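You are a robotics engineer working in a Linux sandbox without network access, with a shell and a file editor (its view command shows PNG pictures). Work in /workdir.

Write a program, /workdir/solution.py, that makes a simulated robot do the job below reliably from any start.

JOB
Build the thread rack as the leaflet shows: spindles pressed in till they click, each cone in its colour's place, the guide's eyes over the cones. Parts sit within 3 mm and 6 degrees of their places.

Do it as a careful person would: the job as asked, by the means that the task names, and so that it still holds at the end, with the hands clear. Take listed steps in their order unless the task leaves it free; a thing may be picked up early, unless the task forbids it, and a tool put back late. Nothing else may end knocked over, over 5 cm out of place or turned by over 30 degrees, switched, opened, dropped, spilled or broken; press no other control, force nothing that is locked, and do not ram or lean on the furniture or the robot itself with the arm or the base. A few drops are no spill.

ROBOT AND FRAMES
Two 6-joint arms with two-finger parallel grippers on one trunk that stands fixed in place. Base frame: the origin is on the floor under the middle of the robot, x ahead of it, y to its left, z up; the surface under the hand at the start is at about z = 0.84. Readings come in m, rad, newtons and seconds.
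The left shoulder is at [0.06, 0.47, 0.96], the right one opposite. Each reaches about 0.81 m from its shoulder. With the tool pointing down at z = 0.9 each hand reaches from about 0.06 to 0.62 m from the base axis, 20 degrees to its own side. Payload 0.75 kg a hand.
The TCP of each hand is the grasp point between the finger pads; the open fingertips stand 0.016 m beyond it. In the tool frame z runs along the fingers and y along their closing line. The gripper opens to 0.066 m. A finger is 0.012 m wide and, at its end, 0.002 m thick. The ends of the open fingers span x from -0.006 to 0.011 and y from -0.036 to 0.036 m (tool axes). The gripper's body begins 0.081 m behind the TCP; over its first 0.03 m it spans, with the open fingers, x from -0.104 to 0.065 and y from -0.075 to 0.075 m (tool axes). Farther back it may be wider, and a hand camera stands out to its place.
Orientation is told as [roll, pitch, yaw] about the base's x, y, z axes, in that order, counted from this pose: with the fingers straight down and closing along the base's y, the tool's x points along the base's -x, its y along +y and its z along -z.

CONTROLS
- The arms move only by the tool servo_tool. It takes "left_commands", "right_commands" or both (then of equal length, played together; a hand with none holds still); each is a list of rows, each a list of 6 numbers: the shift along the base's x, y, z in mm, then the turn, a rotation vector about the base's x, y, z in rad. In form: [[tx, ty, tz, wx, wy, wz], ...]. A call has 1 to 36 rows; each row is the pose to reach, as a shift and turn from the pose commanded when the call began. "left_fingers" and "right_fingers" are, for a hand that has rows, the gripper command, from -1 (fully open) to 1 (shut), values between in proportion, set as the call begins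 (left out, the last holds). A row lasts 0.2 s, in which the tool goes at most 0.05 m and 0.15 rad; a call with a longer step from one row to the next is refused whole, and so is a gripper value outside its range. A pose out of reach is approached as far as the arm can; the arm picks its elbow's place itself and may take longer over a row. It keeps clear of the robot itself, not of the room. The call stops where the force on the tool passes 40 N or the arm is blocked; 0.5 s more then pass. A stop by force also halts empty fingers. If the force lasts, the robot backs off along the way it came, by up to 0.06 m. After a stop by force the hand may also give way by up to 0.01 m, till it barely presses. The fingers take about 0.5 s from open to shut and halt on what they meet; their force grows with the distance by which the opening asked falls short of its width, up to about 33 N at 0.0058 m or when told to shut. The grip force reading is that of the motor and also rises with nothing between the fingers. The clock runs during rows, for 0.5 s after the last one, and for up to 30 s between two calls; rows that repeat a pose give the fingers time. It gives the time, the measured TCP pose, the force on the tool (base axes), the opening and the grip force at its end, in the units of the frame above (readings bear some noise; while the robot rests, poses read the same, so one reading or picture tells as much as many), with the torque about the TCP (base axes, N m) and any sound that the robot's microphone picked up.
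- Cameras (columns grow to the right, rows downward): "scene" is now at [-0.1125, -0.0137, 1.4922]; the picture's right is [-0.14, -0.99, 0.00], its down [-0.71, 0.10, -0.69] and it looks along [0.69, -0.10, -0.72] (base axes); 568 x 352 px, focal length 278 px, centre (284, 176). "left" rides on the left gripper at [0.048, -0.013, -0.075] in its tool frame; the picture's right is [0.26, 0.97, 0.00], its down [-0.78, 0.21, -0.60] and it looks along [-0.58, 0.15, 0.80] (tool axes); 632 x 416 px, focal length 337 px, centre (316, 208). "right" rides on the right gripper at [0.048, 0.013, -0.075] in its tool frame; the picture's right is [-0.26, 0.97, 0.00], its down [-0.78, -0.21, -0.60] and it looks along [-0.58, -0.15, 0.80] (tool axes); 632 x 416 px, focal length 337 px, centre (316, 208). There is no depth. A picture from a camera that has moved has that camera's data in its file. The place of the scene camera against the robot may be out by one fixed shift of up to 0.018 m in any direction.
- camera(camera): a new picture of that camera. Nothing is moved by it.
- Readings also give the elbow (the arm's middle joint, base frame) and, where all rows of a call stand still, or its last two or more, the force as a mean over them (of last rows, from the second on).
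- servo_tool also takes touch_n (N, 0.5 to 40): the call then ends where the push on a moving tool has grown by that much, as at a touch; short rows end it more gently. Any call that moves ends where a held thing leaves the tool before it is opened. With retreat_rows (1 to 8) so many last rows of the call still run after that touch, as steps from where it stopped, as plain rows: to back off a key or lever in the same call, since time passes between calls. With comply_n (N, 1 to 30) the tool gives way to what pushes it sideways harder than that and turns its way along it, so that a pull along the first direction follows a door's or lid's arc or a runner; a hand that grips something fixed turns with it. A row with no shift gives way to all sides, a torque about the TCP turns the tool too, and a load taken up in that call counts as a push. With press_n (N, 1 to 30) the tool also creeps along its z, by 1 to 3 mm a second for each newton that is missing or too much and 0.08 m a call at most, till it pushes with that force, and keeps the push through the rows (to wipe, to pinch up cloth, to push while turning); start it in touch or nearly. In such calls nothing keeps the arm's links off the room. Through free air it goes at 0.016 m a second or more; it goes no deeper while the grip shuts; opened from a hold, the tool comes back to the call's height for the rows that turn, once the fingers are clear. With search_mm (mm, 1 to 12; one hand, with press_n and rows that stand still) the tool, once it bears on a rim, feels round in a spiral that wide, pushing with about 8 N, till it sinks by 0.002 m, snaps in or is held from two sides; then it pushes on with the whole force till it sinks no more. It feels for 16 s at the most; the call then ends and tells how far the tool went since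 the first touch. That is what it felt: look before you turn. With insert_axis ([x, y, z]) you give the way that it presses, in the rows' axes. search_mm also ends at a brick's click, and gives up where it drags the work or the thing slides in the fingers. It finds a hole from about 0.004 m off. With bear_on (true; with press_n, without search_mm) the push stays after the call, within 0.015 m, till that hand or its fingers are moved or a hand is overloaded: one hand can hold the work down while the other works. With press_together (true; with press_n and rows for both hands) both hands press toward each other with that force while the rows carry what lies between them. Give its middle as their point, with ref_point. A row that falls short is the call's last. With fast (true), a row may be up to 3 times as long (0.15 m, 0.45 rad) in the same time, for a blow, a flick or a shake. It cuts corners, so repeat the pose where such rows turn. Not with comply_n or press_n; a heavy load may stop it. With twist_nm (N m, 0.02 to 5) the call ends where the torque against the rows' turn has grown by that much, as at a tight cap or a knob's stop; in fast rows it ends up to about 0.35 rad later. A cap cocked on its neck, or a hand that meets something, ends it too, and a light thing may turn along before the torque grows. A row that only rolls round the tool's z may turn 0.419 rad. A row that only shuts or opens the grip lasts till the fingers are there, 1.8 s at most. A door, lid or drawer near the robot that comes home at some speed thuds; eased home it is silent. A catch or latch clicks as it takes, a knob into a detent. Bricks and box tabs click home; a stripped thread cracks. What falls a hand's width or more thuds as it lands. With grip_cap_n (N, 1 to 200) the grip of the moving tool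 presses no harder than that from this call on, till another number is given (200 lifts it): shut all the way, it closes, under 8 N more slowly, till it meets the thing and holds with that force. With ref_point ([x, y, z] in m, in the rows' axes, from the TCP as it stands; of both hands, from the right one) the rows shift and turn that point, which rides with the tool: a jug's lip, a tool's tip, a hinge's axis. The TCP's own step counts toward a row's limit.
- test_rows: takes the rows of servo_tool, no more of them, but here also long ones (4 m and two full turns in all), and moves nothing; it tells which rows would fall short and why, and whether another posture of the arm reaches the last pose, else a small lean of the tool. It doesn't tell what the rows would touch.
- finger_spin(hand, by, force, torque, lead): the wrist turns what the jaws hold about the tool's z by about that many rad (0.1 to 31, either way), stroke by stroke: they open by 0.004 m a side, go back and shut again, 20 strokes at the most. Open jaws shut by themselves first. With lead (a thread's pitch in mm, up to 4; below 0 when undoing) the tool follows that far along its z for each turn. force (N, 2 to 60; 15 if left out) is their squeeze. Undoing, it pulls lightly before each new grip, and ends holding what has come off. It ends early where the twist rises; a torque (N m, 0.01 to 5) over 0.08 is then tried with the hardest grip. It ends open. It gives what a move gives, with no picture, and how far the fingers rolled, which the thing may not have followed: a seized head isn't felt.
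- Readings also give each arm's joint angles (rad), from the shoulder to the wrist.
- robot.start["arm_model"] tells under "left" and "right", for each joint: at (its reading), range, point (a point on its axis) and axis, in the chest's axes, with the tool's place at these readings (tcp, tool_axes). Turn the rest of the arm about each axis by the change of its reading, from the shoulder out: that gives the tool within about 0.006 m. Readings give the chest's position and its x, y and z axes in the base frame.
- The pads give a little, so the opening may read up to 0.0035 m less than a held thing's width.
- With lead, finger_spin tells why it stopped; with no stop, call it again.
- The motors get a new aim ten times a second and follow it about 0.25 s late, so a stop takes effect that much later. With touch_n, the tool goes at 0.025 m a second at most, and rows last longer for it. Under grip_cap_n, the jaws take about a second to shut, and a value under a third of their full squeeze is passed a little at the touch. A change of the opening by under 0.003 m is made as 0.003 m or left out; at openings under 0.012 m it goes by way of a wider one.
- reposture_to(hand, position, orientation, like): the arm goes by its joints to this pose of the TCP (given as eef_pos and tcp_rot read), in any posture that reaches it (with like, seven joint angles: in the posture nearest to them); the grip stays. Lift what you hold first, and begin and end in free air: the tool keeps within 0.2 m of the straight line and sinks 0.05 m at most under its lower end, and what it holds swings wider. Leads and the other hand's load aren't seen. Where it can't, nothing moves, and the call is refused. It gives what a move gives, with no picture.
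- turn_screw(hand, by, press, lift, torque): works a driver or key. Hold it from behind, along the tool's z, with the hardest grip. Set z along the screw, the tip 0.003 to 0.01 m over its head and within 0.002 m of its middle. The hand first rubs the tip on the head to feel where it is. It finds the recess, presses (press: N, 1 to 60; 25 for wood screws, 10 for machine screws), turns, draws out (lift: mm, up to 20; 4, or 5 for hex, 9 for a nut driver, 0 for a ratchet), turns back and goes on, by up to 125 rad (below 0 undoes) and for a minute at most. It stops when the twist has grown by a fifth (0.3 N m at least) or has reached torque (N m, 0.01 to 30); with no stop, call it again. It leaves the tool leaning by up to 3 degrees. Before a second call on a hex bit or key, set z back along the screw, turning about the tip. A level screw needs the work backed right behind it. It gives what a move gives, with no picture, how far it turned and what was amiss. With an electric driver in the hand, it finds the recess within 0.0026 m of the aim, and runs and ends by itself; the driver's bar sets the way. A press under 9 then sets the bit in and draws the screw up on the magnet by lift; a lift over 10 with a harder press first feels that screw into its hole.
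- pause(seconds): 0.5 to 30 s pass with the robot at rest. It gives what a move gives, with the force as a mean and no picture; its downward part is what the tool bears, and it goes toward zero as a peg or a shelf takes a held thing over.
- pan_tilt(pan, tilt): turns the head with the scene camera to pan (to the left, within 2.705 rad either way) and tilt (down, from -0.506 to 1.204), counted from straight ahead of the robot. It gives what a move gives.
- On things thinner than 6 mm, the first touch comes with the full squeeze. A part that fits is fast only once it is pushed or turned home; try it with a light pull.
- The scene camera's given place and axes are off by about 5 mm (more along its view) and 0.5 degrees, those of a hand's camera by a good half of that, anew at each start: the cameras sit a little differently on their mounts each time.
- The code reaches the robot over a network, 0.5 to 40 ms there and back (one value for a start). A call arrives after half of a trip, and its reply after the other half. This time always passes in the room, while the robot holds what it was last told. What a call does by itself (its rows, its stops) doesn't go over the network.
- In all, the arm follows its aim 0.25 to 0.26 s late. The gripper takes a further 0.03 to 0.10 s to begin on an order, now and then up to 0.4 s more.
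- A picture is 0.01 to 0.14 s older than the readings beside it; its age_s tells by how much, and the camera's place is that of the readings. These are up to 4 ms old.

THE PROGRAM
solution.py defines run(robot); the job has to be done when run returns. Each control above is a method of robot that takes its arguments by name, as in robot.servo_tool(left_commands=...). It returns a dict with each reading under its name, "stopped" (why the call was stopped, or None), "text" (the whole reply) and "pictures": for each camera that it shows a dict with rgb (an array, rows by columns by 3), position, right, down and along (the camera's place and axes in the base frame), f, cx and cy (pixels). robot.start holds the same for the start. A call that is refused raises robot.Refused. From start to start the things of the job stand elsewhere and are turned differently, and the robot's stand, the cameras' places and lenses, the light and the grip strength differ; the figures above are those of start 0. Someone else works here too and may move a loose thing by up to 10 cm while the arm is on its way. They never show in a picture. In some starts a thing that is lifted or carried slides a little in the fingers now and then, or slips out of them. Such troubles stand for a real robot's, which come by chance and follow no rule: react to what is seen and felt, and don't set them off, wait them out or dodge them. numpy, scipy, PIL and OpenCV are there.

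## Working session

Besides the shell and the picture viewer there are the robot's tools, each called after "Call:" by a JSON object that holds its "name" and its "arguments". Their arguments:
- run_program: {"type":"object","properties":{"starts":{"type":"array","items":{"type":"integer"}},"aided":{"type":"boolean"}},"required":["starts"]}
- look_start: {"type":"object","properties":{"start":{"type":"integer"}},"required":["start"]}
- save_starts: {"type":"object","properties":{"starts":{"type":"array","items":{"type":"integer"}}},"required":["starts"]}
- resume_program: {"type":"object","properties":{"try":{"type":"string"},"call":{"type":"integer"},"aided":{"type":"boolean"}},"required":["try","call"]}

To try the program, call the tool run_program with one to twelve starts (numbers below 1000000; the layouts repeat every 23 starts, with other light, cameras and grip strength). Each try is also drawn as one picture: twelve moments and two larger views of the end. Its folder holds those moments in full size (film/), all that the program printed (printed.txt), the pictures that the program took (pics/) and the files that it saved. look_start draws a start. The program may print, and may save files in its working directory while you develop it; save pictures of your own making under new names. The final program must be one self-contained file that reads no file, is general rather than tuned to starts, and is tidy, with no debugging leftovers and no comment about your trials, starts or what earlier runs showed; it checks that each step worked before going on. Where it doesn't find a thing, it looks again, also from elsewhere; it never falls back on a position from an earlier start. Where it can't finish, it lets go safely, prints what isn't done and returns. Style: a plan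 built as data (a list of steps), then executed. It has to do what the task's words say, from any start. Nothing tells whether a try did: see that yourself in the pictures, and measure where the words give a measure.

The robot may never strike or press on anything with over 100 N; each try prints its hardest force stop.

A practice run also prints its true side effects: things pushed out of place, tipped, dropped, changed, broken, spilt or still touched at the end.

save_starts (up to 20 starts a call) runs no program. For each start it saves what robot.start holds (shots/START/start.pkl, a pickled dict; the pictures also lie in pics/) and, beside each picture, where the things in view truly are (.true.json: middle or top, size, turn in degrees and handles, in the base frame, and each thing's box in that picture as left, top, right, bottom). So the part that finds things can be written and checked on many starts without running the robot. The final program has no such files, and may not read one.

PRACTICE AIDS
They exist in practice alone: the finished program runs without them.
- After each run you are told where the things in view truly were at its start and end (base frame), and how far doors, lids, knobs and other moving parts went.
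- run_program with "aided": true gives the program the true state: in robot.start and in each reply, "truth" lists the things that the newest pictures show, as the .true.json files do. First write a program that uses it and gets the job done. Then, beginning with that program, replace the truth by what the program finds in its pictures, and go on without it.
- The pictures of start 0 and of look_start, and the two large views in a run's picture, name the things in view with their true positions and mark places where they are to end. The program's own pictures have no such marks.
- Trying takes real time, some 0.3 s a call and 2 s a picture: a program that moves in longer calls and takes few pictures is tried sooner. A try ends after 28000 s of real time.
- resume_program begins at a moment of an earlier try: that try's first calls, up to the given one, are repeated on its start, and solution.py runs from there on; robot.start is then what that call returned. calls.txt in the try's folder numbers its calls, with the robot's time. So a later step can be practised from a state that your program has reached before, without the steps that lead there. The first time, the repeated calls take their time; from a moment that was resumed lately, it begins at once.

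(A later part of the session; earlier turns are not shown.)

```bash
cd /workdir && cat src/k_handler.py
```

```text
# ---------------------------------------------------------------------------
# Picking things up and putting them in place
# ---------------------------------------------------------------------------
GRIPPED_DOUBT = doubts((2, 0.5, 2), (1.5, 3, 1.5))
CREEP_DOUBT = doubts((0.4, 0.1, 0.4), (0.2, 0.6, 0.2))
KNOCKED_DOUBT = doubts((1, 0.2, 1), (0.6, 2, 0.6))
NUDGED_DOUBT = doubts((1.5, 1.5, 0.2), (0.3, 0.3, 1))
SEATED_DOUBT = doubts((0.7, 0.7, 4), (1, 1, 1))
CLICKED_DOUBT = doubts(0.2, 0.3)
LEANING_DOUBT = doubts(0.4, 1.2)
FEELING_ROUND = [np.zeros(3)] + [rot(Z, 2.4 * i)[:, X] * 0.55 * math.sqrt(i) for i in range(1, 10)]


class Handler(Planner):
    """Carries out the planner's ways, and checks each move by sight and feel."""

    def grasp(self, thing, leg):
        """Closes the fingers on a thing, after two looks at it. Tells whether it was still where it had been."""
        arm, grip, planned, middle = leg.arm, leg.hold.grip, thing.pose, thing.middle
        hold, opening = inverse(planned) @ leg.source.best(leg.index)[1], grip.opening * MM
        ends = arm.reachable([backed(planned @ hold, STANDOFF), planned @ hold])
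        self.failures[arm].append(ends[1])
        self.make_way(arm, ends, opening)
        self.travel(arm, ends[0], opening)
        arm.way_out = backed(planned @ hold, STANDOFF)
        if thing.parent is None:
            thing.loosen(NUDGED_DOUBT, pose(middle))
        for distance in (18 * MM, None):
            self.look(arm, thing)
            swung = norm(gap(planned, thing.pose)[3:]) > 15 * DEG
            if not thing.known or norm(thing.middle - middle) > 12 * MM or swung:
                self.failures[arm].pop()
                self.back_out(arm)
                return False
            if distance:
                arm.slide(backed(thing.pose @ hold, distance))
        goal = lifted(thing.pose @ hold, -grip.dip * MM)
        if not arm.glide(goal, 6 * MM):
            raise Trouble(f"the fingers did not get round the {thing.name}")
        arm.settle(goal, np.array([2, 2, 1.3]) * MM)
        arm.grip = grip
        arm.set_fingers(0)
        if not -6 < arm.width / MM - grip.width < 3:
            thing.missing = thing.parent not in self.arms
            raise Trouble(f"the fingers did not close on the {thing.name}")
        miss = gap(np.eye(4), inverse(arm.pose) @ thing.pose @ hold) * [1, 0, 1, 0, 1, 0]
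        thing.put(arm.pose @ small_move(miss) @ inverse(hold), GRIPPED_DOUBT, arm, arm.pose)
        arm.held, thing.mounted, thing.lost_at = thing, False, None
        self.failures[arm].pop()
        return True

    def pick(self, thing, leg):
        """Grips a thing and takes it up."""
        arm, host, stood = leg.arm, thing.parent, thing.pose
        if self.grasp(thing, leg):
            gripped = arm.tool(arm.planned)
            arm.way_out = lifted(gripped, leg.source.rise)
            if not arm.glide(lifted(arm.way_out, -HOVER), 10 * MM):
                arm.glide(gripped, 5 * MM)
                self.let_go(arm, stood, SEATED_DOUBT, host)
                thing.may_move = host is not self.base
                raise Trouble(f"the {thing.name} is fast")
            self.back_out(arm)
            self.check(arm, arm)

    def back_out(self, arm):
        """Returns from close work to free air."""
        goal, arm.way_out = arm.way_out, None
        if goal is not None:
            arm.slide(goal)

    def let_go(self, arm, where, deviations, parent=None, about=None):
        """Opens the fingers on a thing that stays at this pose, and draws them away."""
        thing, arm.held = arm.held, None
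        thing.put(where, deviations, parent, about)
        self.open_and_leave(arm)

    def open_and_leave(self, arm):
        arm.way_out = backed(arm.tool(arm.planned), STANDOFF)
        arm.set_fingers(arm.grip.opening * MM)
        self.back_out(arm)

    def watch(self, arm, points, poses):
        """Brings the other hand's camera to where it sees these points while the arm works at these poses.
        Returns that hand, or None, which leaves the watching to the head."""
        observer = arm.partner
        busy = [solid for q in arm.angles_for(poses) for solid in arm.solids(q, WIDEST)]
        q = self.vantage(observer, points, (0.17, 0.21, 0.26, 0.32, 0.4), 62 * DEG, self.obstacles() + busy)
        path = None if q is None else self.route(observer, q, WIDEST)
        if path is None:
            return None
        observer.follow(path, WIDEST)
        return observer

    def check(self, arm, *eyes):
        """Looks at the thing in a hand."""
        thing = arm.held
        if not arm.gripping:
            raise Trouble(f"the {thing.name} has slipped out of the fingers")
        thing.loosen(CREEP_DOUBT, arm.pose)
        for eye in eyes:
            gripped, view = inverse(arm.pose) @ thing.pose, self.look(eye)
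            if eye:
                self.refit_held(view, arm, gripped)

    def carrying(self, arm, where):
        """The tool's pose that brings the thing in the hand to this pose."""
        return where @ inverse(arm.held.pose) @ arm.pose

    def carry(self, arm, where, *later):
        """Takes the thing in a hand to a pose, with the other arm clear of it and of the later poses of the tool."""
        self.make_way(arm, arm.angles_for([self.carrying(arm, where), *later]), WIDEST)
        self.travel(arm, arm.reachable(self.carrying(arm, where)))

    def set_down(self, arm, where):
        self.carry(arm, lifted(where, HOVER), self.carrying(arm, where))
        self.check(arm, arm)
        arm.way_out = self.carrying(arm, lifted(where, HOVER))
        arm.glide(self.carrying(arm, lifted(where, -1 * MM)), 5 * MM)
        middle = arm.held.middle
        self.let_go(arm, *self.resting(arm.held.shape, where[:3, :3], middle), about=pose(middle))
        self.look(arm)

    def hand_over(self, giver, where, seat):
        """Holds a thing out at this pose, where the other hand takes it."""
        thing = giver.held
        self.carry(giver, where)
        self.check(giver, giver)
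        leg = self.takeover(thing, giver, giver.q, thing.pose, self.targets(thing, seat))
        if leg.cost == np.inf:
            self.failures[giver].append(giver.q)
            raise Trouble(f"the {thing.name} cannot be handed over")
        if self.grasp(thing, leg):
            giver.held = leg.arm.way_out = None
            self.open_and_leave(giver)
            self.check(leg.arm, leg.arm)

    def fetch(self, things, seat):
        """Gets one of these things into a hand that can mount it. Returns the arm, and the seat turned to suit it."""
        for _ in range(10):
            held = [thing for thing in things if thing.parent in self.arms]
            for needed in ([seat.host], things):
                if not any(thing.known for thing in needed):
                    self.search(needed)
                if not any(thing.known for thing in needed):
                    raise Trouble(f"the {needed[0].name} is nowhere to be seen")
            legs, thing = min(((self.plan_legs(thing, seat), thing) for thing in held or things if thing.known),
                              key=lambda way: cost_of(way[0]))
            leg = legs[0]
            if cost_of(legs) == np.inf:
                self.clear_the_way(thing, seat)
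            elif not held:
                self.pick(thing, leg)
            elif len(legs) == 1:
                return leg.arm, dataclasses.replace(seat, offset=inverse(seat.host.pose) @ leg.end)
            elif leg.target.rise:
                self.set_down(leg.arm, leg.end)
            else:
                self.hand_over(leg.arm, leg.end, seat)
        raise Trouble(f"the {things[0].name} could not be fetched")

    def clear_the_way(self, thing, seat):
        """Moves a loose part aside that keeps the hands from a thing."""
        loose = [other for other in self.located if other.kind.grips and not other.mounted and other is not thing]
        for other in sorted(loose, key=lambda other: norm(other.middle - thing.middle) - other.shape.height)[:3]:
            if thing.parent not in self.arms and cost_of(self.plan_legs(thing, seat, other)) < np.inf:
                return self.put_aside(other, thing.middle)
        if thing.parent not in self.arms:
            thing.seen_close = False
            self.make_sure_of(thing)
        raise Trouble(f"no hand can take the {thing.name} to its place")

    def put_aside(self, thing, shunned=None):
        """Sets a thing down in a free spot, from where it can be taken again."""
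        for _ in range(3):
            sources, legs = self.sources(thing), []
            for spot in self.free_spots(thing, shunned):
                legs.append(self.leg_to(thing, sources, spot, HOVER, (False, True)))
                if sum(leg.cost < np.inf for leg in legs) == 4:
                    break
            if not legs or cheapest(legs).cost == np.inf:
                break
            leg = cheapest(legs)
            if leg.arm.held is thing:
                return self.set_down(leg.arm, leg.end)
            self.pick(thing, leg)
        raise Trouble(f"the {thing.name} cannot be put aside")

    def enter(self, arm, seat):
        """Lines the thing in a hand up over its seat and lets it in a little way. Returns the watching arm."""
        def tool(height, aside=0):
            return self.carrying(arm, moved(seat.pose, UP * (seat.depth + height) + aside))

        def confirm():
            change = gap(poses[0], tool(HOVER))
            if not seat.host.known or norm(change[:3]) > 15 * MM or norm(change[3:]) > 9 * DEG:
                raise Trouble(f"the {thing.name} or its place has moved")

        thing, poses = arm.held, [tool(HOVER), tool(-seat.depth), backed(tool(-seat.depth), STANDOFF)]
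        self.carry(arm, lifted(seat.pose, seat.depth + HOVER), *poses)
        mouth, entry = lifted(seat.pose, seat.depth)[:3, 3], min(14 * MM, 0.55 * seat.depth)
        observer = self.watch(arm, mouth + np.outer([2, 10, 20, 35], UP) * MM, poses)
        self.check(arm, arm, observer)
        arm.heard = ""
        for aside in np.array(FEELING_ROUND) * seat.play:
            confirm()
            arm.way_out = tool(HOVER)
            arm.glide(tool(8 * MM, aside), 4.5 * MM)
            self.check(arm, observer)
            confirm()
            arm.glide(tool(2.5 * MM, aside), 2.5 * MM)
            arm.settle(tool(2.5 * MM, aside), np.array([0.7 * seat.play, 0.7 * seat.play, 5 * MM]))
            went_down = arm.glide(tool(-entry, aside), 2.7 * MM)
            if arm.clicked:
                return observer
            if went_down:
                thing.loosen(KNOCKED_DOUBT, arm.pose)
                self.check(arm, arm, observer)
                foot = apply(inverse(seat.pose), thing.pose[:3, 3])
                if foot[Z] < seat.depth - 0.5 * entry and norm(foot[:2]) < 2 * seat.play + 1.5 * MM:
                    return observer
            arm.glide(tool(HOVER), 6 * MM)
            thing.loosen(KNOCKED_DOUBT, arm.pose)
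            self.check(arm, arm, observer)
        raise Trouble(f"the {thing.name} does not go in")

    def press(self, arm, seat):
        """Pushes the thing in a hand down, harder and harder, till it snaps in or slides in the fingers."""
        tool = self.carrying(arm, seat.pose)
        for force in seat.forces:
            if arm.clicked or arm.pose[Z, 3] < tool[Z, 3] - 4 * MM:
                break
            arm.push(tool, seat.pose[:3, 3], force)
        if seat.forces:
            arm.push(tool, seat.pose[:3, 3], 4)

    def mount(self, things, seat):
        """Fetches one of these things and puts it in its seat. Returns the thing."""
        arm, turned_seat = self.fetch(things, seat)
        thing, observer = arm.held, self.enter(arm, turned_seat)
        if not arm.clicked:
            arm.glide(self.carrying(arm, lifted(turned_seat.pose, 1 * MM)), 7 * MM)
        self.press(arm, turned_seat)
        self.leave_in_seat(arm, seat, observer)
        return thing

    def leave_in_seat(self, arm, seat, observer):
        """Lets go of a thing that is down in its seat, and makes sure that it stays there."""
        thing, host = arm.held, seat.host
        if seat.tips:
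            toward_its_weight = -0.7 * MM * seat.pose[:3, X]
            arm.settle(moved(arm.pose, seat.off_plumb(thing) + toward_its_weight), np.array([0.6, 0.6, 5]) * MM)
            host.put(host.parent.pose @ host.offset, LEANING_DOUBT, host.parent)
        for covered in self.things:
            covered.may_move &= not (covered.mounted and (covered.parent is host or covered is host))
        thing.depth, thing.mounted, thing.may_move = seat.depth, True, not (seat.clicks and arm.clicked)
        self.let_go(arm, seat.pose, SEATED_DOUBT if thing.may_move else CLICKED_DOUBT, host)
        self.base.loosen(NUDGED_DOUBT / 2)
        views = [self.look(observer), self.look(arm)]
        thing.mounted, thing.missing = False, thing.may_move and not any(view.sees(thing) for view in views)
        if not self.is_seated(thing, seat):
            raise Trouble(f"the {thing.name} has not gone home")

    def straighten(self, thing, seat):
        """Grips a thing in its seat again, as long as the host under it leans."""
        for _ in range(3):
            if norm(seat.off_plumb(thing)) < 2 * MM:
                return
            leg = self.leg_to(thing, self.sources(thing), thing.pose, 0)
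            if leg.cost < np.inf and self.grasp(thing, leg):
                leg.arm.way_out = lifted(leg.arm.pose, leg.source.rise)
                self.check(leg.arm, leg.arm)
                self.leave_in_seat(leg.arm, seat, None)
        if norm(seat.off_plumb(thing)) > 3 * MM:
            raise Trouble(f"the {seat.host.name} leans")

    @staticmethod
    def is_seated(thing, seat):
        if thing.missing or thing.offset is None or isinstance(thing.parent, Arm) or (seat.clicks and thing.may_move):
            return False
        return norm(thing.pose[:3, 3] - seat.pose[:3, 3]) < 3 * MM and lean(inverse(seat.pose) @ thing.pose) < 5 * DEG

    def recover(self, seats):
        """Gets the hands into free air after a mishap, and notes what they have lost."""
        for arm in self.arms:
            if arm.held and not arm.gripping:
                self.note_fall(arm, seats)
            if arm.way_out is not None and not arm.held and arm.grip and arm.width < (arm.grip.opening - 3) * MM:
                arm.set_fingers(arm.grip.opening * MM)
            self.back_out(arm)
            arm.reset_aim()

    def note_fall(self, arm, seats):
        """Takes a thing that has left a hand to be straight below, perhaps in one of these seats, till it is seen."""
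        thing, arm.held = arm.held, None
        seat = min(seats, key=lambda seat: norm((thing.pose[:3, 3] - seat.pose[:3, 3])[:2]))
        if norm((thing.pose[:3, 3] - seat.pose[:3, 3])[:2]) < 6 * MM:
            thing.put(seat.pose, SEATED_DOUBT, seat.host)
            thing.depth = seat.depth
        else:
            thing.put(*self.resting(thing.shape, rot(Z, heading(thing.pose[:3, X])), thing.middle))
        thing.missing, thing.lost_at = True, thing.middle
        self.robot.pause(seconds=2)
```

```bash
cd /workdir && cat src/h_lookout.py
```

```text
# ---------------------------------------------------------------------------
# Looking round the cell, and finding things in it
# ---------------------------------------------------------------------------
FOUND_RATINGS = (0.65, 0.45)
SEARCH_AREA = np.array([[0.2, -0.85], [0.8, 0.65]])
SWEEP = [(x, y) for y in (0, 200, -200, 420, -420) for x in (-80, 130)]
GRID = 2 * MM
MAT_SPOTS = np.array(list(itertools.product(range(-135, 136, 18), range(-345, 346, 23), [0]))) * MM
RESTING_DOUBT = doubts((8, 8, 0.3), (0.3, 0.3, 10))
TIPPED_DOUBT = doubts((8, 8, 4), (12, 12, 10))
PERCHED_DOUBT = doubts(9, 12)
PERCHES = (8 * MM, 18 * MM)
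SLID_DOUBT = doubts((3, 0.5, 3), (2, 4, 2))


class Lookout(Cell):
    """Keeps the belief up to what the three cameras show."""

    def __init__(self, robot):
        super().__init__(robot)
        self.head = Body(self.belief, "scene")
        self.fingers = [finger for arm in self.arms for finger in arm.fingers.values()]
        self.disproved, self.casts = [], {}

    def blockers(self, view, *without):
        """All that may hide things in a view, as (shape, pose, margin)."""
        limbs = [(*solid, 8 * MM) for arm in self.arms if arm is not view.arm for solid in arm.solids()[:-2]]
        return limbs + [(b.shape, b.pose, b.rim) for b in self.located + self.fingers if b not in without]

    def balance(self, view):
        """Takes the colour cast out of a picture, going by the mat."""
        points = apply(self.board.pose, MAT_SPOTS)
        points = points[view.unhidden(points, self.blockers(view, self.board))]
        columns, rows = view.project(points).round().astype(int).T
        if len(rows) >= 30:
            self.casts[view.camera] = np.median(view.tints[rows, columns], 0) - MAT_TINT
        view.tints -= self.casts.get(view.camera, 0)

    def snapshot(self, arm):
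        camera = arm.camera if arm else self.head
        picture = self.robot.camera(camera=camera.name)["pictures"][camera.name]
        if camera.offset is None:
            axes = Rotation.from_matrix(np.c_[picture["right"], picture["down"], picture["along"]]).as_matrix()
            camera.put(pose(picture["position"], axes), doubts(10, 0.5))
        return View(picture, camera, arm)

    def study(self, view, bodies, fresh=()):
        """Fits bodies to a picture; view.sights tells how well each was seen."""
        view.sights.update(Observation(view, bodies, self.blockers(view, *bodies)).refine(fresh))

    def look(self, arm=None, wanted=None):
        """Takes a picture with a hand's camera or, with no arm, the head's, and brings the belief up to it.
        Shiny rods often show badly, so only a wanted one can be missed."""
        view = self.snapshot(arm)
        self.study(view, self.placed + (self.fingers if arm else []))
        self.balance(view)
        loose = [thing for thing in self.placed if thing.kind.loose and not thing.mounted
                 and thing.parent not in self.arms and (thing is wanted or thing.missing or not thing.kind.rod)]
        doubted = [thing for thing in loose if thing.known and view.misses(thing, 0.6) and view.sees(thing)]
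        for thing in loose:
            self.review(view, thing)
        self.disproved += [(thing.kind, thing.middle) for thing in loose if arm and view.misses(thing)]
        self.seek(view)
        for thing in doubted:
            thing.missing = False
        for thing in self.located if arm else ():
            thing.seen_close |= view.sees(thing, 0.6)
            if thing.parent is None and thing.right_way_round < math.inf and view.sees(thing):
                self.compare_ends(view, thing)
        return view

    def review(self, view, thing):
        """Notes whether a thing is missing from its place, or back in it."""
        needed = 0.45 if thing.kind.rod else 0.6
        if not thing.missing:
            thing.missing = view.misses(thing, needed)
        elif view.sees(thing, needed) and not self.is_phantom(view, thing.kind, thing.middle):
            thing.missing = False
        elif view.arm and thing.parent and view.shows(view.project(thing.middle)):
            self.seek_above(view, thing)
        if thing.missing and thing.lost_at is None:
            thing.lost_at = thing.middle

    def compare_ends(self, view, thing):
        """Takes a lying rod to be the other way round once the pictures, most of all the close ones, speak for it."""
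        other_way = thing.kind.end_for_end(thing.pose)
        this, other = (self.try_guess(view, thing, where, PERCHED_DOUBT / 4)[0] for where in (thing.pose, other_way))
        thing.right_way_round += (this - other) / norm(thing.middle - view.camera.pose[:3, 3]) ** 2
        if thing.right_way_round < 0:
            thing.right_way_round *= -1
            thing.put(other_way, PERCHED_DOUBT / 3, about=pose(thing.middle))
            self.study(view, [thing], [thing])

    def vantage(self, arm, points, distances, steepness, obstacles):
        """Joint angles from which a hand's camera sees most of these points, at about this angle from above."""
        target, mount = points.mean(0), inverse(arm.pose) @ arm.camera.pose
        outward = heading(target - arm.shoulder)
        tools = []
        for distance, aside, tilt in itertools.product(distances, range(-75, 76, 15), range(5, 111, 10)):
            axes = grip_axes(outward + aside * DEG, tilt * DEG)
            tools.append(pose(target - axes @ apply(mount, unit([0, -0.22, 1]) * distance), axes))
        tools = np.array(tools)
        q = arm.angles_for(tools)
        tools, q = tools[joint_room(q) > 0.05], q[joint_room(q) > 0.05]
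        eyes = tools @ mount
        sight = target - eyes[:, :3, 3]
        cost = (np.abs(np.arccos(-unit(sight)[:, Z]) - steepness) + 4 * np.abs(norm(sight) - distances[0])
                + 0.08 * norm(q - arm.q))
        best = []
        for batch in np.array_split(np.argsort(cost), 4):
            if len(best) < 20 and len(batch):
                room = clearance(arm, q[batch], WIDEST, obstacles)
                cost[batch] += 100 * np.maximum(TRAVEL_ROOM - 2 * MM - room, 0)
                best = sorted([*best, *batch[room > 12 * MM]], key=cost.__getitem__)[:30]
        for i in best:
            local = apply(inverse(eyes[i]), points)
            hidden = (np.abs(local[:, :2]) > local[:, 2:] * [0.88, 0.56]).any(1)
            for shape, where in obstacles + arm.solids(q[i], WIDEST)[-2:]:
                back = inverse(where)
                hidden |= shape.hides(apply(back, points), apply(back, eyes[i, :3, 3]), 0)
            cost[i] += 3 * hidden.mean()
        return q[min(best, key=cost.__getitem__)] if best else None

    def inspect(self, arm, spot, steepness, wanted=None):
        """Looks at a spot with a hand's camera. Returns the view, or None if the hand cannot get there."""
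        q = self.vantage(arm, np.atleast_2d(spot), (0.3, 0.24, 0.36), steepness, self.obstacles())
        if q is None:
            return None
        self.make_way(arm, q, WIDEST)
        path = self.route(arm, q, WIDEST)
        if path is None:
            return None
        arm.follow(path, WIDEST)
        return self.look(arm, wanted)

    def find_board(self, view):
        """Locates the board by its mat."""
        xs, ys = (np.arange(*ends, 4 * MM) for ends in SEARCH_AREA.T)
        ground = np.dstack([*np.meshgrid(xs, ys, indexing="ij"), np.full((len(xs), len(ys)), BOARD_TOP)])
        for tint in MAT_IN_ANY_LIGHT:
            mat = cv2.remap(view.likeness(tint), view.project(ground).astype(np.float32), None, cv2.INTER_LINEAR) > 0.2
            labels, count = ndimage.label(ndimage.binary_opening(ndimage.binary_closing(mat, None, 2), None, 2))
            for label in range(1, count + 1):
                centre, sides, angle = cv2.minAreaRect((ground[labels == label, :2] / MM).astype(np.float32))
                if norm(np.sort(sides) * MM - 2 * BOARD_HALF) < 0.06:
                    yaw = wrap(angle * DEG + (sides[0] > sides[1]) * math.pi / 2, math.pi)
                    where = pose([*np.array(centre) * MM, BOARD_TOP], rot(Z, yaw))
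                    self.board.put(where, doubts((50, 50, 0.2), (0.05, 0.05, 3)))
                    return True
        return False

    def resting(self, shape, rotation, spot):
        """How a shape rests with its middle over a spot, perhaps tipped over an edge, and the doubts of that pose."""
        points, height, deviations = (shape.skin - shape.middle) @ rotation.T, TABLE, RESTING_DOUBT
        for floor in self.located:
            if floor.kind.floor and floor.shape is not shape:
                far_corner, back = floor.shape.solids[0].corners.max(0), inverse(floor.pose)
                top = floor.pose[Z, 3] + far_corner[Z]
                low = np.vstack([np.zeros(3), points[points[:, Z] <= points[:, Z].min() + abs(top - height)]])
                outside = (np.abs(apply(back, low + [*spot[:2], top])) - far_corner)[:, :2].max(1)
                if outside[0] < 0:
                    height = top
                elif outside.min() < -2 * MM:
                    outward = -unit(low[outside < 0].mean(0) * [1, 1, 0])
                    span = (low @ outward).max() - (low[outside < 0] @ outward).max()
                    tip = turn(np.cross(UP, outward) * math.atan2(top - height, span))
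                    rotation, points = tip @ rotation, points @ tip.T
                if outside[0] > -8 * MM and outside.min() < 6 * MM:
                    deviations = TIPPED_DOUBT
        return pose([*spot[:2], height - points[:, Z].min()] - rotation @ shape.middle, rotation), deviations

    def uncovered(self, view, points):
        """Which points of a grid a view shows, if the floors are taken to hide nothing."""
        return view.unhidden(points, self.blockers(view, *[thing for thing in self.things if thing.kind.floor]))

    def floor_numbers(self, view, points):
        """Numbers the points by the bare floor that a view shows behind each, well inside its edges; else 0."""
        numbers = np.zeros(len(points), int)
        blockers = self.blockers(view) + [(t.shape, t.pose, 0) for t in self.placed if t.missing and not t.kind.rod]
        floors = [(BARE_TABLE, self.board.pose)] + [(t.shape, t.pose) for t in self.located if t.kind.floor]
        for number, (shape, where) in enumerate(floors, 1):
            slab = shape.solids[0].corners
            behind = view.point_at(view.project(points), where[Z, 3] + slab[:, Z].max() + 2.5 * MM)
            local = apply(inverse(where), behind)
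            inside = (np.minimum(local - slab.min(0), slab.max(0) - local)[:, :2] > 5 * MM).all(1)
            inside[inside] = view.unhidden(behind[inside], blockers)
            numbers[inside] = number
        return numbers * (unit(view.camera.pose[:3, 3] - points)[:, Z] > 0.5)

    def seeds(self, view, kind):
        """(pixel, stances, worth) where a thing of this kind may be: its colour is there, or a rod stands out."""
        def over_the_grid(measure):
            coarse = points[::2, ::2]
            values = measure(view, coarse.reshape(-1, 3)).reshape(coarse.shape[:2])
            return values.repeat(2, 0).repeat(2, 1)[:len(ys), :len(xs)]

        xs, ys = (np.arange(*ends, GRID) for ends in kind.area.T)
        height, size = kind.anchor[Z] if kind.stances else kind.girth / 2, kind.girth / GRID
        points = apply(self.board.pose, np.dstack([*np.meshgrid(xs, ys), np.full((len(ys), len(xs)), height)]))
        pixels = view.project(points).astype(np.float32)
        if kind.stances:
            shown = over_the_grid(self.uncovered)
            likeness = cv2.remap(view.likeness(kind.tint), pixels, None, cv2.INTER_LINEAR) * shown
            blobs = cv2.GaussianBlur(likeness, (0, 0), size / 4) - 0.6 * cv2.GaussianBlur(likeness, (0, 0), size)
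            return [(pixels[spot], kind.stances, 1.0) for spot in peaks(blobs, 0.08, size, 9)]
        floors = over_the_grid(self.floor_numbers)
        marked = standing_out(cv2.remap(view.tints, pixels, None, cv2.INTER_LINEAR), floors, size)
        scores, headings = rod_scores(marked, kind.shape.height / GRID, size)
        headings = (headings + heading(self.board.pose[:3, X])) / DEG
        return [(pixels[spot], turned(90, [headings[spot]]), min(1, scores[spot] / 0.55))
                for spot in peaks(scores, 0.3, 0.4 * kind.shape.height / GRID, 4)]

    def guesses(self, view, kind):
        """(rating, pose, doubts, worth of the seed) for a thing of this kind at each seed, the best first."""
        shape, found = kind.shape, []
        own_fingers = [(*solid, 1 * MM) for solid in view.arm.solids()[-2:]] if view.arm else []

        def placed(pixel, rotation):
            height = BOARD_TOP + kind.anchor[Z] * abs(rotation[Z, Z])
            for _ in range(3):
                middle = view.point_at(pixel, height) + rotation @ (shape.middle - kind.anchor)
                where, deviations = self.resting(shape, rotation, middle)
                height = apply(where, kind.anchor)[Z]
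            return where, deviations

        def slid(pixel, rotation, repeats):
            before, _ = placed(pixel, rotation)
            pixels, normals, depth, _ = view.lay_out(view.trace(shape, before, own_fingers), before)
            if len(pixels) < 12:
                return 0.0, before, RESTING_DOUBT
            reach = int(0.7 * view.focal * min(shape.size, 2 * kind.girth) / depth.mean()) + 2
            score, shift = view.slide(pixels, normals, reach)[0]
            where, deviations = placed(pixel + shift, rotation)
            if repeats and norm(gap(before, where)[3:]) > 4 * DEG:
                return slid(pixel + shift, rotation, repeats - 1)
            return score * kind.plausibility(view, where), where, deviations

        for seed, stances, worth in self.seeds(view, kind):
            rated = sorted((slid(seed, rotation, 1) for rotation in stances), key=lambda guess: -guess[0])
            found += [(score * worth, where, deviations, worth) for score, where, deviations in rated[:3] if score > 0]
        return sorted(found, key=lambda guess: -guess[0])

    def try_guess(self, view, thing, where, deviations, holder=None, reaches=NEAR_REACHES):
        """Fits a thing from a guessed pose and rates the fit; the belief is left as it was."""
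        kept = self.belief.value.copy(), self.belief.cov.copy(), dict(vars(thing))
        blockers = self.blockers(view, thing)
        self.belief.cov[:] = 0
        thing.put(where, deviations, holder, holder.pose if holder else pose(apply(where, thing.shape.middle)))
        support, count = Observation(view, [thing], blockers).refine([thing], reaches)[thing]
        where = thing.pose
        self.belief.value, self.belief.cov, thing.__dict__ = kept
        return support * min(1, count / 25), where

    def is_phantom(self, view, kind, middle):
        """Whether the head sees a thing where a hand's camera has found none."""
        return not view.arm and any(kind is other and norm(middle - spot) < 20 * MM for other, spot in self.disproved)

    def credibility(self, view, kind, where):
        """What a fit's rating is worth: by its colour, by how much of it shows, and by whether it can be there."""
        shape, middle = kind.shape, apply(where, kind.shape.middle)
        body = apply(where, np.vstack([shape.skin, kind.anchor]))
        if min(other.shape.distance(apply(inverse(other.pose), body)).min() for other in self.located) < -4.5 * MM:
            return 0.0
        taken = any(other.kind is kind and norm(other.middle - middle) < 0.7 * kind.girth for other in self.located)
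        if taken or body[:, Z].min() < TABLE - 4 * MM or self.is_phantom(view, kind, middle):
            return 0.0
        shown, whole = (len(view.trace(shape, where, blockers).points) for blockers in (self.blockers(view), []))
        return kind.plausibility(view, where) * min(1.0, 0.45 + 0.7 * shown / max(whole, 1))

    def improve(self, view, thing, support, where):
        """Tries poses near a middling fit, since the thing may be perched on something."""
        middle = pose(thing.shape.middle)
        for _ in range(8):
            if 0.35 < support < 0.8:
                guess = where @ middle @ small_move(self.dice.normal(0, PERCHED_DOUBT / 2)) @ inverse(middle)
                tried = self.try_guess(view, thing, guess, PERCHED_DOUBT, reaches=WIDE_REACHES)
                support, where = max((support, where), tried, key=lambda fit: fit[0])
        return support, where

    def candidates(self, view, lost):
        """(rating, pose, doubts) of fits for lost things of one kind, the best first. They are likelier near
        where they were lost. A hand's camera also tries them perched on something."""
        def nearness(where):
            middle = apply(where, thing.shape.middle)
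            distances = [0 if t.lost_at is None else norm((middle - t.lost_at)[:2]) for t in lost]
            return np.interp(min(distances), [0.12, 0.25], [1, 0.8 if thing.kind.tint else 0.6])

        def rated(support, where, deviations, worth):
            rating = support * worth * nearness(where) * self.credibility(view, thing.kind, where)
            return rating, where, deviations, support, worth

        found, thing = [], lost[0]
        may_perch = view.arm and thing.kind.grips
        guesses = sorted(self.guesses(view, thing.kind), key=lambda guess: -guess[0] * nearness(guess[1]))
        for _, guess, deviations, worth in guesses[:2 * len(lost) + 3]:
            support, where = self.try_guess(view, thing, guess, deviations)
            found.append(rated(support, where, deviations, worth))
            sight = view.camera.pose[:3, 3] - apply(guess, thing.shape.middle)
            for height in PERCHES if may_perch and support < 0.75 else ():
                perched = moved(guess, sight * height / sight[Z])
                support, where = self.try_guess(view, thing, perched, PERCHED_DOUBT, reaches=WIDE_REACHES)
                found.append(rated(support - 0.1, where, PERCHED_DOUBT, worth))
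        for rating, where, _, support, worth in sorted(found, key=lambda fit: -fit[0])[:2] if may_perch else ():
            if rating > 0.3:
                support, where = self.improve(view, thing, support, where)
                found.append(rated(support - 0.1, where, PERCHED_DOUBT, worth))
        return [fit[:3] for fit in sorted(found, key=lambda fit: -fit[0])]

    def seek(self, view):
        """Seeks all lost things in a picture, first the plain ones, which may hide part of the others."""
        kinds = dict.fromkeys(thing.kind for thing in self.things if thing.kind.loose)
        for needed, kind in itertools.product(FOUND_RATINGS, kinds):
            lost = [thing for thing in self.things if thing.kind is kind and not thing.known and not thing.mounted]
            for rating, where, deviations in self.candidates(view, lost) if lost else ():
                if not lost or rating < needed or not self.credibility(view, kind, where):
                    continue
                middle = apply(where, kind.shape.middle)
                thing = min(lost, key=lambda t: 0.2 if t.offset is None else norm(t.middle - middle))
                if not view.sees(thing) or rating > view.sights[thing][0] * kind.plausibility(view, thing.pose) + 0.08:
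                    lost.remove(thing)
                    self.note_find(view, thing, where, deviations)

    def note_find(self, view, thing, where, deviations):
        """Takes a thing to be at a new pose. A rod that lies much as it did is the same way round as it was."""
        if thing.kind.rod:
            along = where[:3, Z] @ thing.pose[:3, Z]
            where = thing.kind.end_for_end(where) if along < 0 else where
            thing.right_way_round = thing.right_way_round if abs(along) > 0.7 else 0.0
        thing.put(where, deviations * [4, 4, 1, 1, 1, 1], about=pose(apply(where, thing.shape.middle)))
        thing.seen_close = False
        self.study(view, [thing], [thing])

    def seek_above(self, view, thing):
        """Finds a thing that is not in its seat because it has stuck on the way down."""
        tried = [self.try_guess(view, thing, lifted(thing.pose, height), PERCHED_DOUBT, reaches=WIDE_REACHES)
                 for height in np.arange(0, thing.depth + 10 * MM, 5 * MM)]
        best = sorted(tried, key=lambda fit: -fit[0])[:3]
        support, where = max((self.improve(view, thing, *fit) for fit in best), key=lambda fit: fit[0])
        if support > 0.7 and norm((apply(where, thing.shape.middle) - thing.middle)[:2]) < 12 * MM:
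            thing.depth = max(0.0, thing.depth - where[Z, 3] + thing.pose[Z, 3])
            thing.put(where, PERCHED_DOUBT / 2, thing.parent, pose(apply(where, thing.shape.middle)))
            self.study(view, [thing], [thing])

    def swung_poses(self, view, arm, start):
        """(score, pose) for the thing in a hand, swung about the line on which the fingers close."""
        thing, blockers, plane = arm.held, self.blockers(view, arm.held), arm.pose[:3, [X, Z]]
        for angle in range(-30, 31, 3):
            where = arm.pose @ pose(rotation=rot(Y, angle * DEG)) @ inverse(arm.pose) @ start
            pixels, normals, _, rates = view.lay_out(view.trace(thing.shape, where, blockers), where)
            if len(pixels) >= 12:
                slopes = rates[..., :3].mean(0) @ plane
                for score, shift in view.slide(pixels, normals, 45, 1)[:2]:
                    slid = plane @ np.linalg.solve(slopes.T @ slopes + 600 ** 2 * np.eye(2), slopes.T @ shift)
                    yield score - 4 * norm(slid), moved(where, slid)

    def sunk_poses(self, view, arm, start):
        """(score, pose) for the thing in a hand, slid along its own axis."""
        thing, blockers = arm.held, self.blockers(view, arm.held)
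        poses, scores = [start @ pose(UP * height) for height in np.arange(-45, 30, 1.0) * MM], []
        for where in poses:
            pixels, normals, _, _ = view.lay_out(view.trace(thing.shape, where, blockers), where)
            offsets, clear = view.nearest_edges(pixels, normals, 3) if len(pixels) else (0, 0)
            scores.append(np.sum(clear * np.exp(-0.5 * (offsets / 2.5) ** 2) - 0.4))
        return [(scores[i], poses[i]) for i in np.flatnonzero(scores == ndimage.maximum_filter1d(scores, 5))]

    def refit_held(self, view, arm, gripped):
        """Finds a thing anew that may have slid or swung in the fingers from this pose in the tool's axes."""
        def evidence(where):
            trace = view.trace(thing.shape, where, self.blockers(view, thing))
            return (view.support(trace, where) - 0.4) * min(len(trace.points), 150)

        thing = arm.held
        for poses, needed in ((self.sunk_poses, 0.65), (self.swung_poses, 0.65), (self.sunk_poses, 0.9)):
            if view.misses(thing, needed):
                start = arm.pose @ gripped if needed < 0.9 else thing.pose
                guesses = sorted(poses(view, arm, start), key=lambda guess: -guess[0])[:4]
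                tried = [self.try_guess(view, thing, where, SLID_DOUBT, arm, WIDE_REACHES) for _, where in guesses]
                support, where = max(tried, key=lambda fit: evidence(fit[1]), default=(0, None))
                if support > max(0.45, view.sights[thing][0] + 0.03) and evidence(where) > evidence(thing.pose) + 6:
                    thing.put(where, SLID_DOUBT, arm, arm.pose)
                    self.study(view, [thing], [thing])

    def turn_head(self, pan, tilt):
        self.robot.pan_tilt(pan=pan, tilt=tilt)
        self.head.offset = None

    def inspect_in_turn(self, sights, enough, wanted=None):
        """Looks at one (spot, steepness) after another with the nearest hand that gets there, till it is enough."""
        for spot, steepness in sights:
            for arm in sorted(self.arms, key=lambda arm: norm(spot - arm.shoulder)):
                if enough():
                    return
                if not arm.held and self.inspect(arm, spot, steepness, wanted):
                    break

    def search(self, things):
        """Looks for lost things from one place after another, till one of them is found."""
        for arm in self.arms:
            self.park(arm)
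        self.look()
        sights = list(itertools.product([t.lost_at for t in things if t.lost_at is not None], (0.2, 0.6)))
        sights += [(apply(self.board.pose, np.array([x, y, 20]) * MM), 0.3) for x, y in SWEEP]
        self.inspect_in_turn(sights, lambda: any(thing.known for thing in things))

    def make_sure_of(self, thing):
        """Finds a thing, and has a hand's camera bear out what only the head has seen."""
        for _ in range(2):
            if not thing.known:
                self.search([thing])
            if thing.known:
                self.inspect_in_turn([(thing.middle, 0.2), (thing.middle, 0.6)],
                                     lambda: thing.seen_close or not thing.known, thing)
            if thing.known or thing.offset is None:
                return
```

```bash
cd /workdir && cat src/d_belief.py src/i_kinds.py src/j_planner.py
```

```text
# ---------------------------------------------------------------------------
# What is believed of where things, hands and cameras are: one Kalman filter
# ---------------------------------------------------------------------------
def doubts(shift, spin):
    """Six standard deviations from millimetres and degrees, each given as one number or three."""
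    return np.r_[np.broadcast_to(shift, 3) * MM, np.broadcast_to(spin, 3) * DEG]


class Belief:
    """The values and the covariance of all corrections."""

    def __init__(self):
        self.value, self.cov = np.zeros(0), np.zeros((0, 0))

    def add(self, deviations):
        part = slice(len(self.value), len(self.value) + len(deviations))
        self.value, self.cov = np.pad(self.value, (0, len(deviations))), np.pad(self.cov, (0, len(deviations)))
        self.cov[part, part] = np.diag(np.square(deviations))
        return part

    def fade(self, part, keep, cov):
        """Keeps only a share of what is known of a part; the rest gives way to cov."""
        self.value[part] *= keep
        self.cov[part, :] *= keep
        self.cov[:, part] *= keep
        self.cov[part, part] += (1 - keep ** 2) * cov


class Body:
    """Something whose pose is an offset from its parent's, with a correction that the belief holds."""
    may_move = False

    def __init__(self, belief, name, shape=None, rim=-0.1 * MM):
        self.belief, self.name, self.shape, self.rim = belief, name, shape, rim
        self.part = belief.add(np.zeros(6))
        self.parent, self.offset, self.missing = None, None, False

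    @property
    def pose(self):
        own = self.offset @ small_move(self.belief.value[self.part])
        return self.parent.pose @ own if self.parent else own

    @property
    def known(self):
        return self.offset is not None and not self.missing and (self.parent is None or self.parent.known)

    @property
    def middle(self):
        return apply(self.pose, self.shape.middle)

    def sway(self):
        """How the body shifts and turns with each number of the belief."""
        out = self.parent.sway() if self.parent else np.zeros((6, len(self.belief.value)))
        out[:, self.part] += adjoint(self.pose)
        return out

    def spread(self, deviations, about):
        axes = np.eye(6) if about is None else adjoint(inverse(self.pose) @ about)
        return axes * np.square(deviations) @ axes.T

    def put(self, where, deviations, parent=None, about=None):
        """Begins anew with this pose, doubted along and about the axes of the pose `about` (or its own)."""
        self.parent, self.offset = parent, inverse(parent.pose) @ where if parent else where
        self.belief.value[self.part], self.missing = 0, False
        self.belief.fade(self.part, 0, self.spread(deviations, about))

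    def loosen(self, deviations, about=None):
        self.belief.cov[self.part, self.part] += self.spread(deviations, about)

    def jolt(self):
        """What an unnoticed jolt would add to the belief's covariance."""
        out = np.zeros_like(self.belief.cov)
        out[self.part, self.part] = self.spread(*self.jolt_doubt())
        return out


# ---------------------------------------------------------------------------
# The kinds of things: how they look, rest and are gripped
# ---------------------------------------------------------------------------
TIP_MIDDLE = 4.5
LOWER_TIP, UPPER_TIP = (-0.5, 15.4), (9.5, 16.3)


@dataclasses.dataclass(frozen=True)
class Grip:
    """A way to grip a thing, in mm and degrees: the point `pinch` (x, z) of the tool goes to the thing's `spot`.
    A grip that `gives` serves to pass the thing to the other hand. The fingers `dip` lower, if the ground lets them."""
    spot: tuple
    pinch: tuple
    tilts: range
    best_tilt: float
    width: float
    opening: float
    gives: bool = False
    azimuth: float = 0
    cost: float = 0
    dip: float = 0


@dataclasses.dataclass(frozen=True)
class Hold:
    """The tool's pose in a thing's own axes."""
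    pose: np.ndarray
    grip: Grip
    cost: float


@dataclasses.dataclass(frozen=True, eq=False)
class Kind:
    """A kind of thing. It is sought in its `area` of the board by the `tint` of its `coloured` solids, in any of its
    `stances`, or else as a lying rod. It may be set down in its `rests`. Others may stand on a `floor`."""
    shape: Shape
    grips: tuple = ()
    symmetry: int = 36
    tint: Tint = None
    girth: float = 0.0
    stances: tuple = ()
    rests: tuple = ()
    coloured: slice = dataclasses.field(default_factory=lambda: slice(None))
    area: np.ndarray = dataclasses.field(default_factory=lambda: TABLE_AREA)
    floor: bool = False
    soft: bool = False

    @property
    def loose(self):
        return bool(self.stances or self.grips)

    @property
    def rod(self):
        return self.loose and not self.stances

    def anchor(self):
        return np.vstack([solid.corners for solid in self.shape.solids[self.coloured]]).mean(0)

    def turns(self):
        """The turns about its own z that leave the thing as it is."""
        return np.array([pose(rotation=rot(Z, 2 * math.pi * i / self.symmetry)) for i in range(self.symmetry)])

    def holds(self):
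        holds = []
        for grip in self.grips:
            for tilt, camera_below in itertools.product(grip.tilts, (False, True)):
                axes = grip_axes(grip.azimuth * DEG, tilt * DEG) @ rot(Z, math.pi * camera_below)
                pinch = [2 * TIP_MIDDLE - grip.pinch[0] if camera_below else grip.pinch[0], 0, grip.pinch[1]]
                holds.append(Hold(pose((grip.spot - axes @ pinch) * MM, axes), grip,
                                  grip.cost + abs(tilt - grip.best_tilt) / 40 + 2.5 * camera_below))
        return holds

    def end_for_end(self, where):
        return where @ pose(2 * self.shape.middle, rot(X, math.pi))

    def plausibility(self, view, where):
        if not self.tint:
            return 1.0
        return min(1, 1.6 * view.tinted(self, where)) * (1 if lean(where) < 45 * DEG else 0.85)


def turned(tilt, headings):
    return tuple(rot(Z, a * DEG) @ rot(Y, tilt * DEG) for a in headings)


UPRIGHT = turned(0, [0])
ALL_ROUND = range(0, 360, 15)
BLACK = Tint((-0.06, 0.07, -0.4), (0.1, 0.1, 0.55))
GREY = Tint((-0.07, 0.06, 0.45), (0.07, 0.05, 0.35))
CREAM = Tint((-0.02, -0.04, 0.92), (0.1, 0.1, 0.25))
THREADS = {"red": Tint((0.93, 0.04, -0.2), (0.3, 0.2, 0.5)), "yellow": Tint((0.17, -0.85, 0.3), (0.2, 0.35, 0.6)),
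           "blue": Tint((-0.34, 0.6, 0.0), (0.2, 0.2, 0.6))}

BASE_KIND = Kind(BASE, (), 1, CREAM, 0.11, turned(0, range(-48, 49, 6)), coloured=slice(1),
                 area=np.outer([-0.9, 0.9], BOARD_HALF), floor=True)
SPINDLE_KIND = Kind(SPINDLE, (Grip((0, 0, 36), (3.5, 5), range(25, 86, 5), 45, 10, 32),
                              Grip((0, 0, 54), (3.5, 5), range(25, 86, 5), 45, 10, 32, cost=0.8),
                              Grip((0, 0, 72), (3.5, 5), range(25, 86, 5), 45, 10, 32, cost=2),
                              Grip((3.5, 0, 38), UPPER_TIP, range(40, 86, 5), 60, 10, 28, cost=2)),
                    girth=0.01, rests=turned(90, range(0, 360, 90)))
PAD_KIND = Kind(PAD, (Grip((0, 0, 5.5), (1.5, 12), range(0, 51, 5), 25, 55.8, 66, dip=1.5),), 36, GREY, 0.05,
                UPRIGHT, UPRIGHT, soft=True)
HOLDER_KIND = Kind(HOLDER, (Grip((0, 0, 21), (3, 9), range(0, 91, 6), 30, 33, 56),), 36, BLACK, 0.034,
                   UPRIGHT + turned(97, ALL_ROUND), UPRIGHT)
CONE_KINDS = {colour: Kind(CONE, (Grip((0, 0, 62), (3.5, 6), range(30, 91, 5), 50, 45, 66),), 36, tint, 0.045,
                           UPRIGHT + turned(95.7, ALL_ROUND), UPRIGHT, slice(1, 2)) for colour, tint in THREADS.items()}
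MAST_KIND = Kind(MAST, tuple(Grip((x, 0, z), pinch, range(45, 96, 5), 70, 12, 34, gives=z < 150, cost=cost)
                             for z in (185, 170, 105, 90)
                             for x, pinch, cost in ((0, (3.5, 4), 0), (4.5, UPPER_TIP, 1))),
                 4, girth=0.012, rests=turned(90, range(0, 360, 90)))
GUIDE_KIND = Kind(GUIDE, (Grip((2, 0, 13.5), LOWER_TIP, range(20, 56, 5), 45, 21.4, 40),
                          Grip((3, 0, 16.5), LOWER_TIP, range(60, 96, 5), 70, 21.4, 40),
                          Grip((0, 45, 2.5), LOWER_TIP, range(5, 46, 10), 25, 9, 30, gives=True, azimuth=-90),
                          Grip((0, -45, 2.5), LOWER_TIP, range(5, 46, 10), 25, 9, 30, gives=True, azimuth=90)),
                  1, BLACK, 0.018, turned(0, range(-90, 91, 6)), turned(0, (-30, 0, 30)), slice(2))
# ---------------------------------------------------------------------------
# Choosing arms and grips that take a thing from where it is to its seat
# ---------------------------------------------------------------------------
STANDOFF = 55 * MM
HOVER = 20 * MM
DETOUR_COST = 5.0
FAILURE_COST = 2.5


@dataclasses.dataclass(frozen=True)
class Seat:
    """A thing's place in the axes of its host, how far it slides down to it, how well it must be aimed,
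    and the forces to press it home with. A host that `tips` may be left leaning in its own seat."""
    host: Thing
    offset: np.ndarray
    depth: float
    play: float
    forces: tuple = ()
    clicks: bool = False
    tips: bool = False

    @property
    def pose(self):
        return self.host.pose @ self.offset

    def off_plumb(self, thing):
        """The level shift that brings a thing to where this seat is when the host stands upright."""
        return ((self.host.parent.pose @ self.host.offset @ self.offset) - thing.pose)[:3, 3] * [1, 1, 0]


class Station:
    """A pose at which an arm grips or lets go of a thing, and what each hold costs there.
    The fingers may come close to the ground, but keep away from the other obstacles."""

    def __init__(self, arm, kind, holds, where, rise, ground, others, failures):
        self.arm, self.holds, self.where, self.rise, self.others, self.known = arm, holds, where, rise, others, {}
        self.ground, self.slack = ground + [(kind.shape, where)], 1.0 if len(holds) == 1 else 0.0
        self.tools = tools = where @ kind.turns @ np.array([hold.pose for hold in holds])[:, None]
        self.q = q = arm.angles_for([tools, backed(tools, STANDOFF / 2.5), backed(tools, STANDOFF),
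                                     pose(UP * rise) @ tools])
        room, sweep = joint_room(q).min(0), np.abs(q - q[0]).max((0, -1))
        self.costs = (6 * np.maximum(0.3 - room, 0) + 4 * np.abs(tools[..., Z, Y]) + sweep
                      + 0.25 * np.abs(q[0, ..., 3]) + 0.1 * np.abs(q[0, ..., 5]))
        for failed in failures:
            self.costs += FAILURE_COST * (norm(q[0] - failed) < 0.4)
        self.costs[(room < 0.05 - 0.06 * self.slack) | (sweep > 1.1 + 0.2 * self.slack)] = np.inf
        self.bounds = self.costs.min(1)

    def best(self, index):
        """Cost and tool pose of the best way round to use a hold."""
        if index not in self.known:
            usable = np.argsort(self.costs[index])[:max(1, np.isfinite(self.costs[index]).sum())]
            q, opening = self.q[:, index, usable], self.holds[index].grip.opening * MM
            low = clearance(self.arm, q[:3].reshape(-1, 6), opening, self.ground).reshape(3, -1).min(0)
            room = clearance(self.arm, q.reshape(-1, 6), opening, self.others).reshape(4, -1).min(0)
            costs = self.costs[index, usable] + 200 * np.maximum(15 * MM - room, 0)
            costs += (1 - self.slack) * 500 * np.maximum(1 * MM - low, 0)
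            costs[(low < -(1 + 4 * self.slack) * MM) | (room < (2 - 3 * self.slack) * MM)] = np.inf
            self.known[index] = costs.min(), self.tools[index, usable[costs.argmin()]]
        return self.known[index]


class InHand:
    """Stands for the station at which a thing was gripped, once it is in the hand."""
    bounds = np.zeros(1)

    def __init__(self, arm):
        self.arm, self.holds = arm, [Hold(inverse(arm.held.pose) @ arm.pose, arm.grip, 0.0)]

    def best(self, _):
        return 0.0, self.arm.pose


@dataclasses.dataclass
class Leg:
    """One arm carries a thing from one station to the next."""
    cost: float
    source: Station
    target: Station
    index: int

    @property
    def arm(self):
        return self.source.arm

    @property
    def hold(self):
        return self.source.holds[self.index]

    @property
    def end(self):
        """The thing's pose at the target, turned as the hand will have it."""
        return self.target.best(self.index)[1] @ inverse(self.hold.pose)


def cheapest_leg(source, target, giving=(False,)):
    """The leg with the hold that suits both stations best."""
    own = np.array([hold.cost if hold.grip.gives in giving else np.inf for hold in source.holds])
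    bounds, best = own + source.bounds + target.bounds, Leg(np.inf, source, target, 0)
    for index in np.argsort(bounds):
        if bounds[index] >= best.cost:
            break
        cost = own[index] + source.best(index)[0]
        if cost < best.cost and cost + target.best(index)[0] < best.cost:
            best = Leg(cost + target.best(index)[0], source, target, index)
    return best


def cost_of(legs):
    return sum(leg.cost for leg in legs) + DETOUR_COST * (len(legs) - 1)


def cheapest(legs):
    return min(legs, key=lambda leg: leg.cost)


class Planner(Lookout):
    """Weighs the ways to a seat: with one hand, from hand to hand, or by way of a free spot."""

    def __init__(self, robot):
        super().__init__(robot)
        self.failures = {arm: [] for arm in self.arms}

    def station(self, arm, thing, where, rise, holds=None, extra=(), without=None):
        floors = [other for other in self.placed if other.kind.floor or other is thing.parent]
        ground = self.furniture[:2] + [(floor.shape, floor.pose) for floor in floors]
        others = self.obstacles(thing, without, *floors)[2:] + list(extra)
        return Station(arm, thing.kind, holds or thing.kind.holds, where, rise, ground, others, self.failures[arm])

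    def sources(self, thing, without=None):
        """Where each arm would get a thing from."""
        if thing.parent in self.arms:
            return [InHand(thing.parent)]
        rise = HOVER + (thing.depth if thing.parent else 10 * MM)
        return [self.station(arm, thing, thing.pose, rise, without=without) for arm in self.arms]

    def leg_to(self, thing, sources, where, rise, giving=(False,)):
        return cheapest(cheapest_leg(source, self.station(source.arm, thing, where, rise, source.holds), giving)
                        for source in sources)

    def free_spots(self, thing, shunned=None):
        """Poses in which a thing could rest with room round it, well apart, those best in reach first."""
        grid = np.array(list(itertools.product(range(-132, 121, 12), range(-516, 517, 12), [0]))) * MM
        spots, found, chosen = apply(self.board.pose, grid), [], []
        reach = np.max([norm(spots[:, :2] - arm.shoulder[:2]) for arm in self.arms], axis=0)
        for rotation in thing.kind.rests:
            skin = (thinned(thing.shape.skin, 12 * MM) - thing.shape.middle) @ rotation.T
            points = (spots[:, None] + skin - UP * skin[:, Z].min()).reshape(-1, 3)
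            room = np.min([other.shape.distance(apply(inverse(other.pose), points)).reshape(len(spots), -1).min(1)
                           for other in self.placed if other not in (thing, self.board)], axis=0)
            inside = (BOARD_HALF - np.abs(grid[:, None, :2] + skin[:, :2])).min(2)
            on_mat = inside > 0
            usable = (room > 7 * MM) & ((on_mat.mean(1) > 0.8) | ~on_mat.any(1) & (np.abs(grid[:, Y]) > 0.43))
            usable &= (grid[:, X] + skin[:, X].min() > TABLE_AREA[0, X] + 0.02)
            costs = reach + 4 * np.maximum(30 * MM - room, 0) + 2 * np.maximum(25 * MM - np.abs(inside).min(1), 0)
            if shunned is not None:
                costs += 3 * np.maximum(0.2 - norm(spots - shunned), 0)
            found += [(costs[i], spots[i], rotation) for i in np.flatnonzero(usable)]
        for _, spot, rotation in sorted(found, key=lambda entry: entry[0]):
            apart = (15 + len(chosen)) * MM
            if all(norm(spot - other) > apart for other, turned in chosen if turned is rotation):
                chosen.append((spot, rotation))
        return [self.resting(thing.shape, rotation, spot)[0] for spot, rotation in chosen]

    def relays(self, thing, sources, targets):
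        """Ways on which the thing is set down and gripped anew."""
        count = 0
        for spot in self.free_spots(thing):
            first = self.leg_to(thing, sources, spot, HOVER, (False, True))
            if first.cost < np.inf:
                middles = [self.station(arm, thing, spot, HOVER) for arm in self.arms]
                legs = [first, cheapest(map(cheapest_leg, middles, targets))]
                if thing.kind.grips[-1].gives and legs[1].cost > DETOUR_COST + 2:
                    legs = min([legs] + [[first] + way for way in self.handovers(thing, middles, targets)], key=cost_of)
                yield legs
                count += cost_of(legs) < np.inf
                if count == 5:
                    return

    def handovers(self, thing, sources, targets):
        """Ways on which one hand passes the thing to the other in the air."""
        sources = [source for source in sources
                   if any(hold.grip.gives and source.bounds[i] < np.inf for i, hold in enumerate(source.holds))]
        for source, x, y, yaw in itertools.product(sources, (0.38, 0.46), (-0.06, 0.06), (-45, 0, 45)):
            meeting = pose((x, y, 1.06 - thing.shape.height / 2.5), rot(Z, yaw * DEG))
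            first = self.leg_to(thing, [source], meeting, 0, (True,))
            if first.cost < np.inf:
                q = first.arm.angles_for(first.target.best(first.index)[1])
                yield [first, self.takeover(thing, first.arm, q, first.end, targets)]

    def takeover(self, thing, giver, q, where, targets):
        """The leg of the hand that takes a thing over from a giver whose joints stand at q."""
        taken = self.station(giver.partner, thing, where, 0, extra=giver.solids(q, 34 * MM))
        return cheapest_leg(taken, targets[self.arms.index(giver.partner)])

    def targets(self, thing, seat):
        return [self.station(arm, thing, seat.pose, seat.depth + HOVER) for arm in self.arms]

    def plan_legs(self, thing, seat, without=None):
        """The cheapest way to take a thing to its seat, if need be as though another thing were not there."""
        sources = self.sources(thing, without)
        ways = [[self.leg_to(thing, sources, seat.pose, seat.depth + HOVER)]]
        for detours in (self.handovers, self.relays):
            if min(map(cost_of, ways)) > DETOUR_COST + (2 if len(ways) == 1 else 12):
                ways += detours(thing, sources, self.targets(thing, seat))
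        return min(ways, key=cost_of)
```

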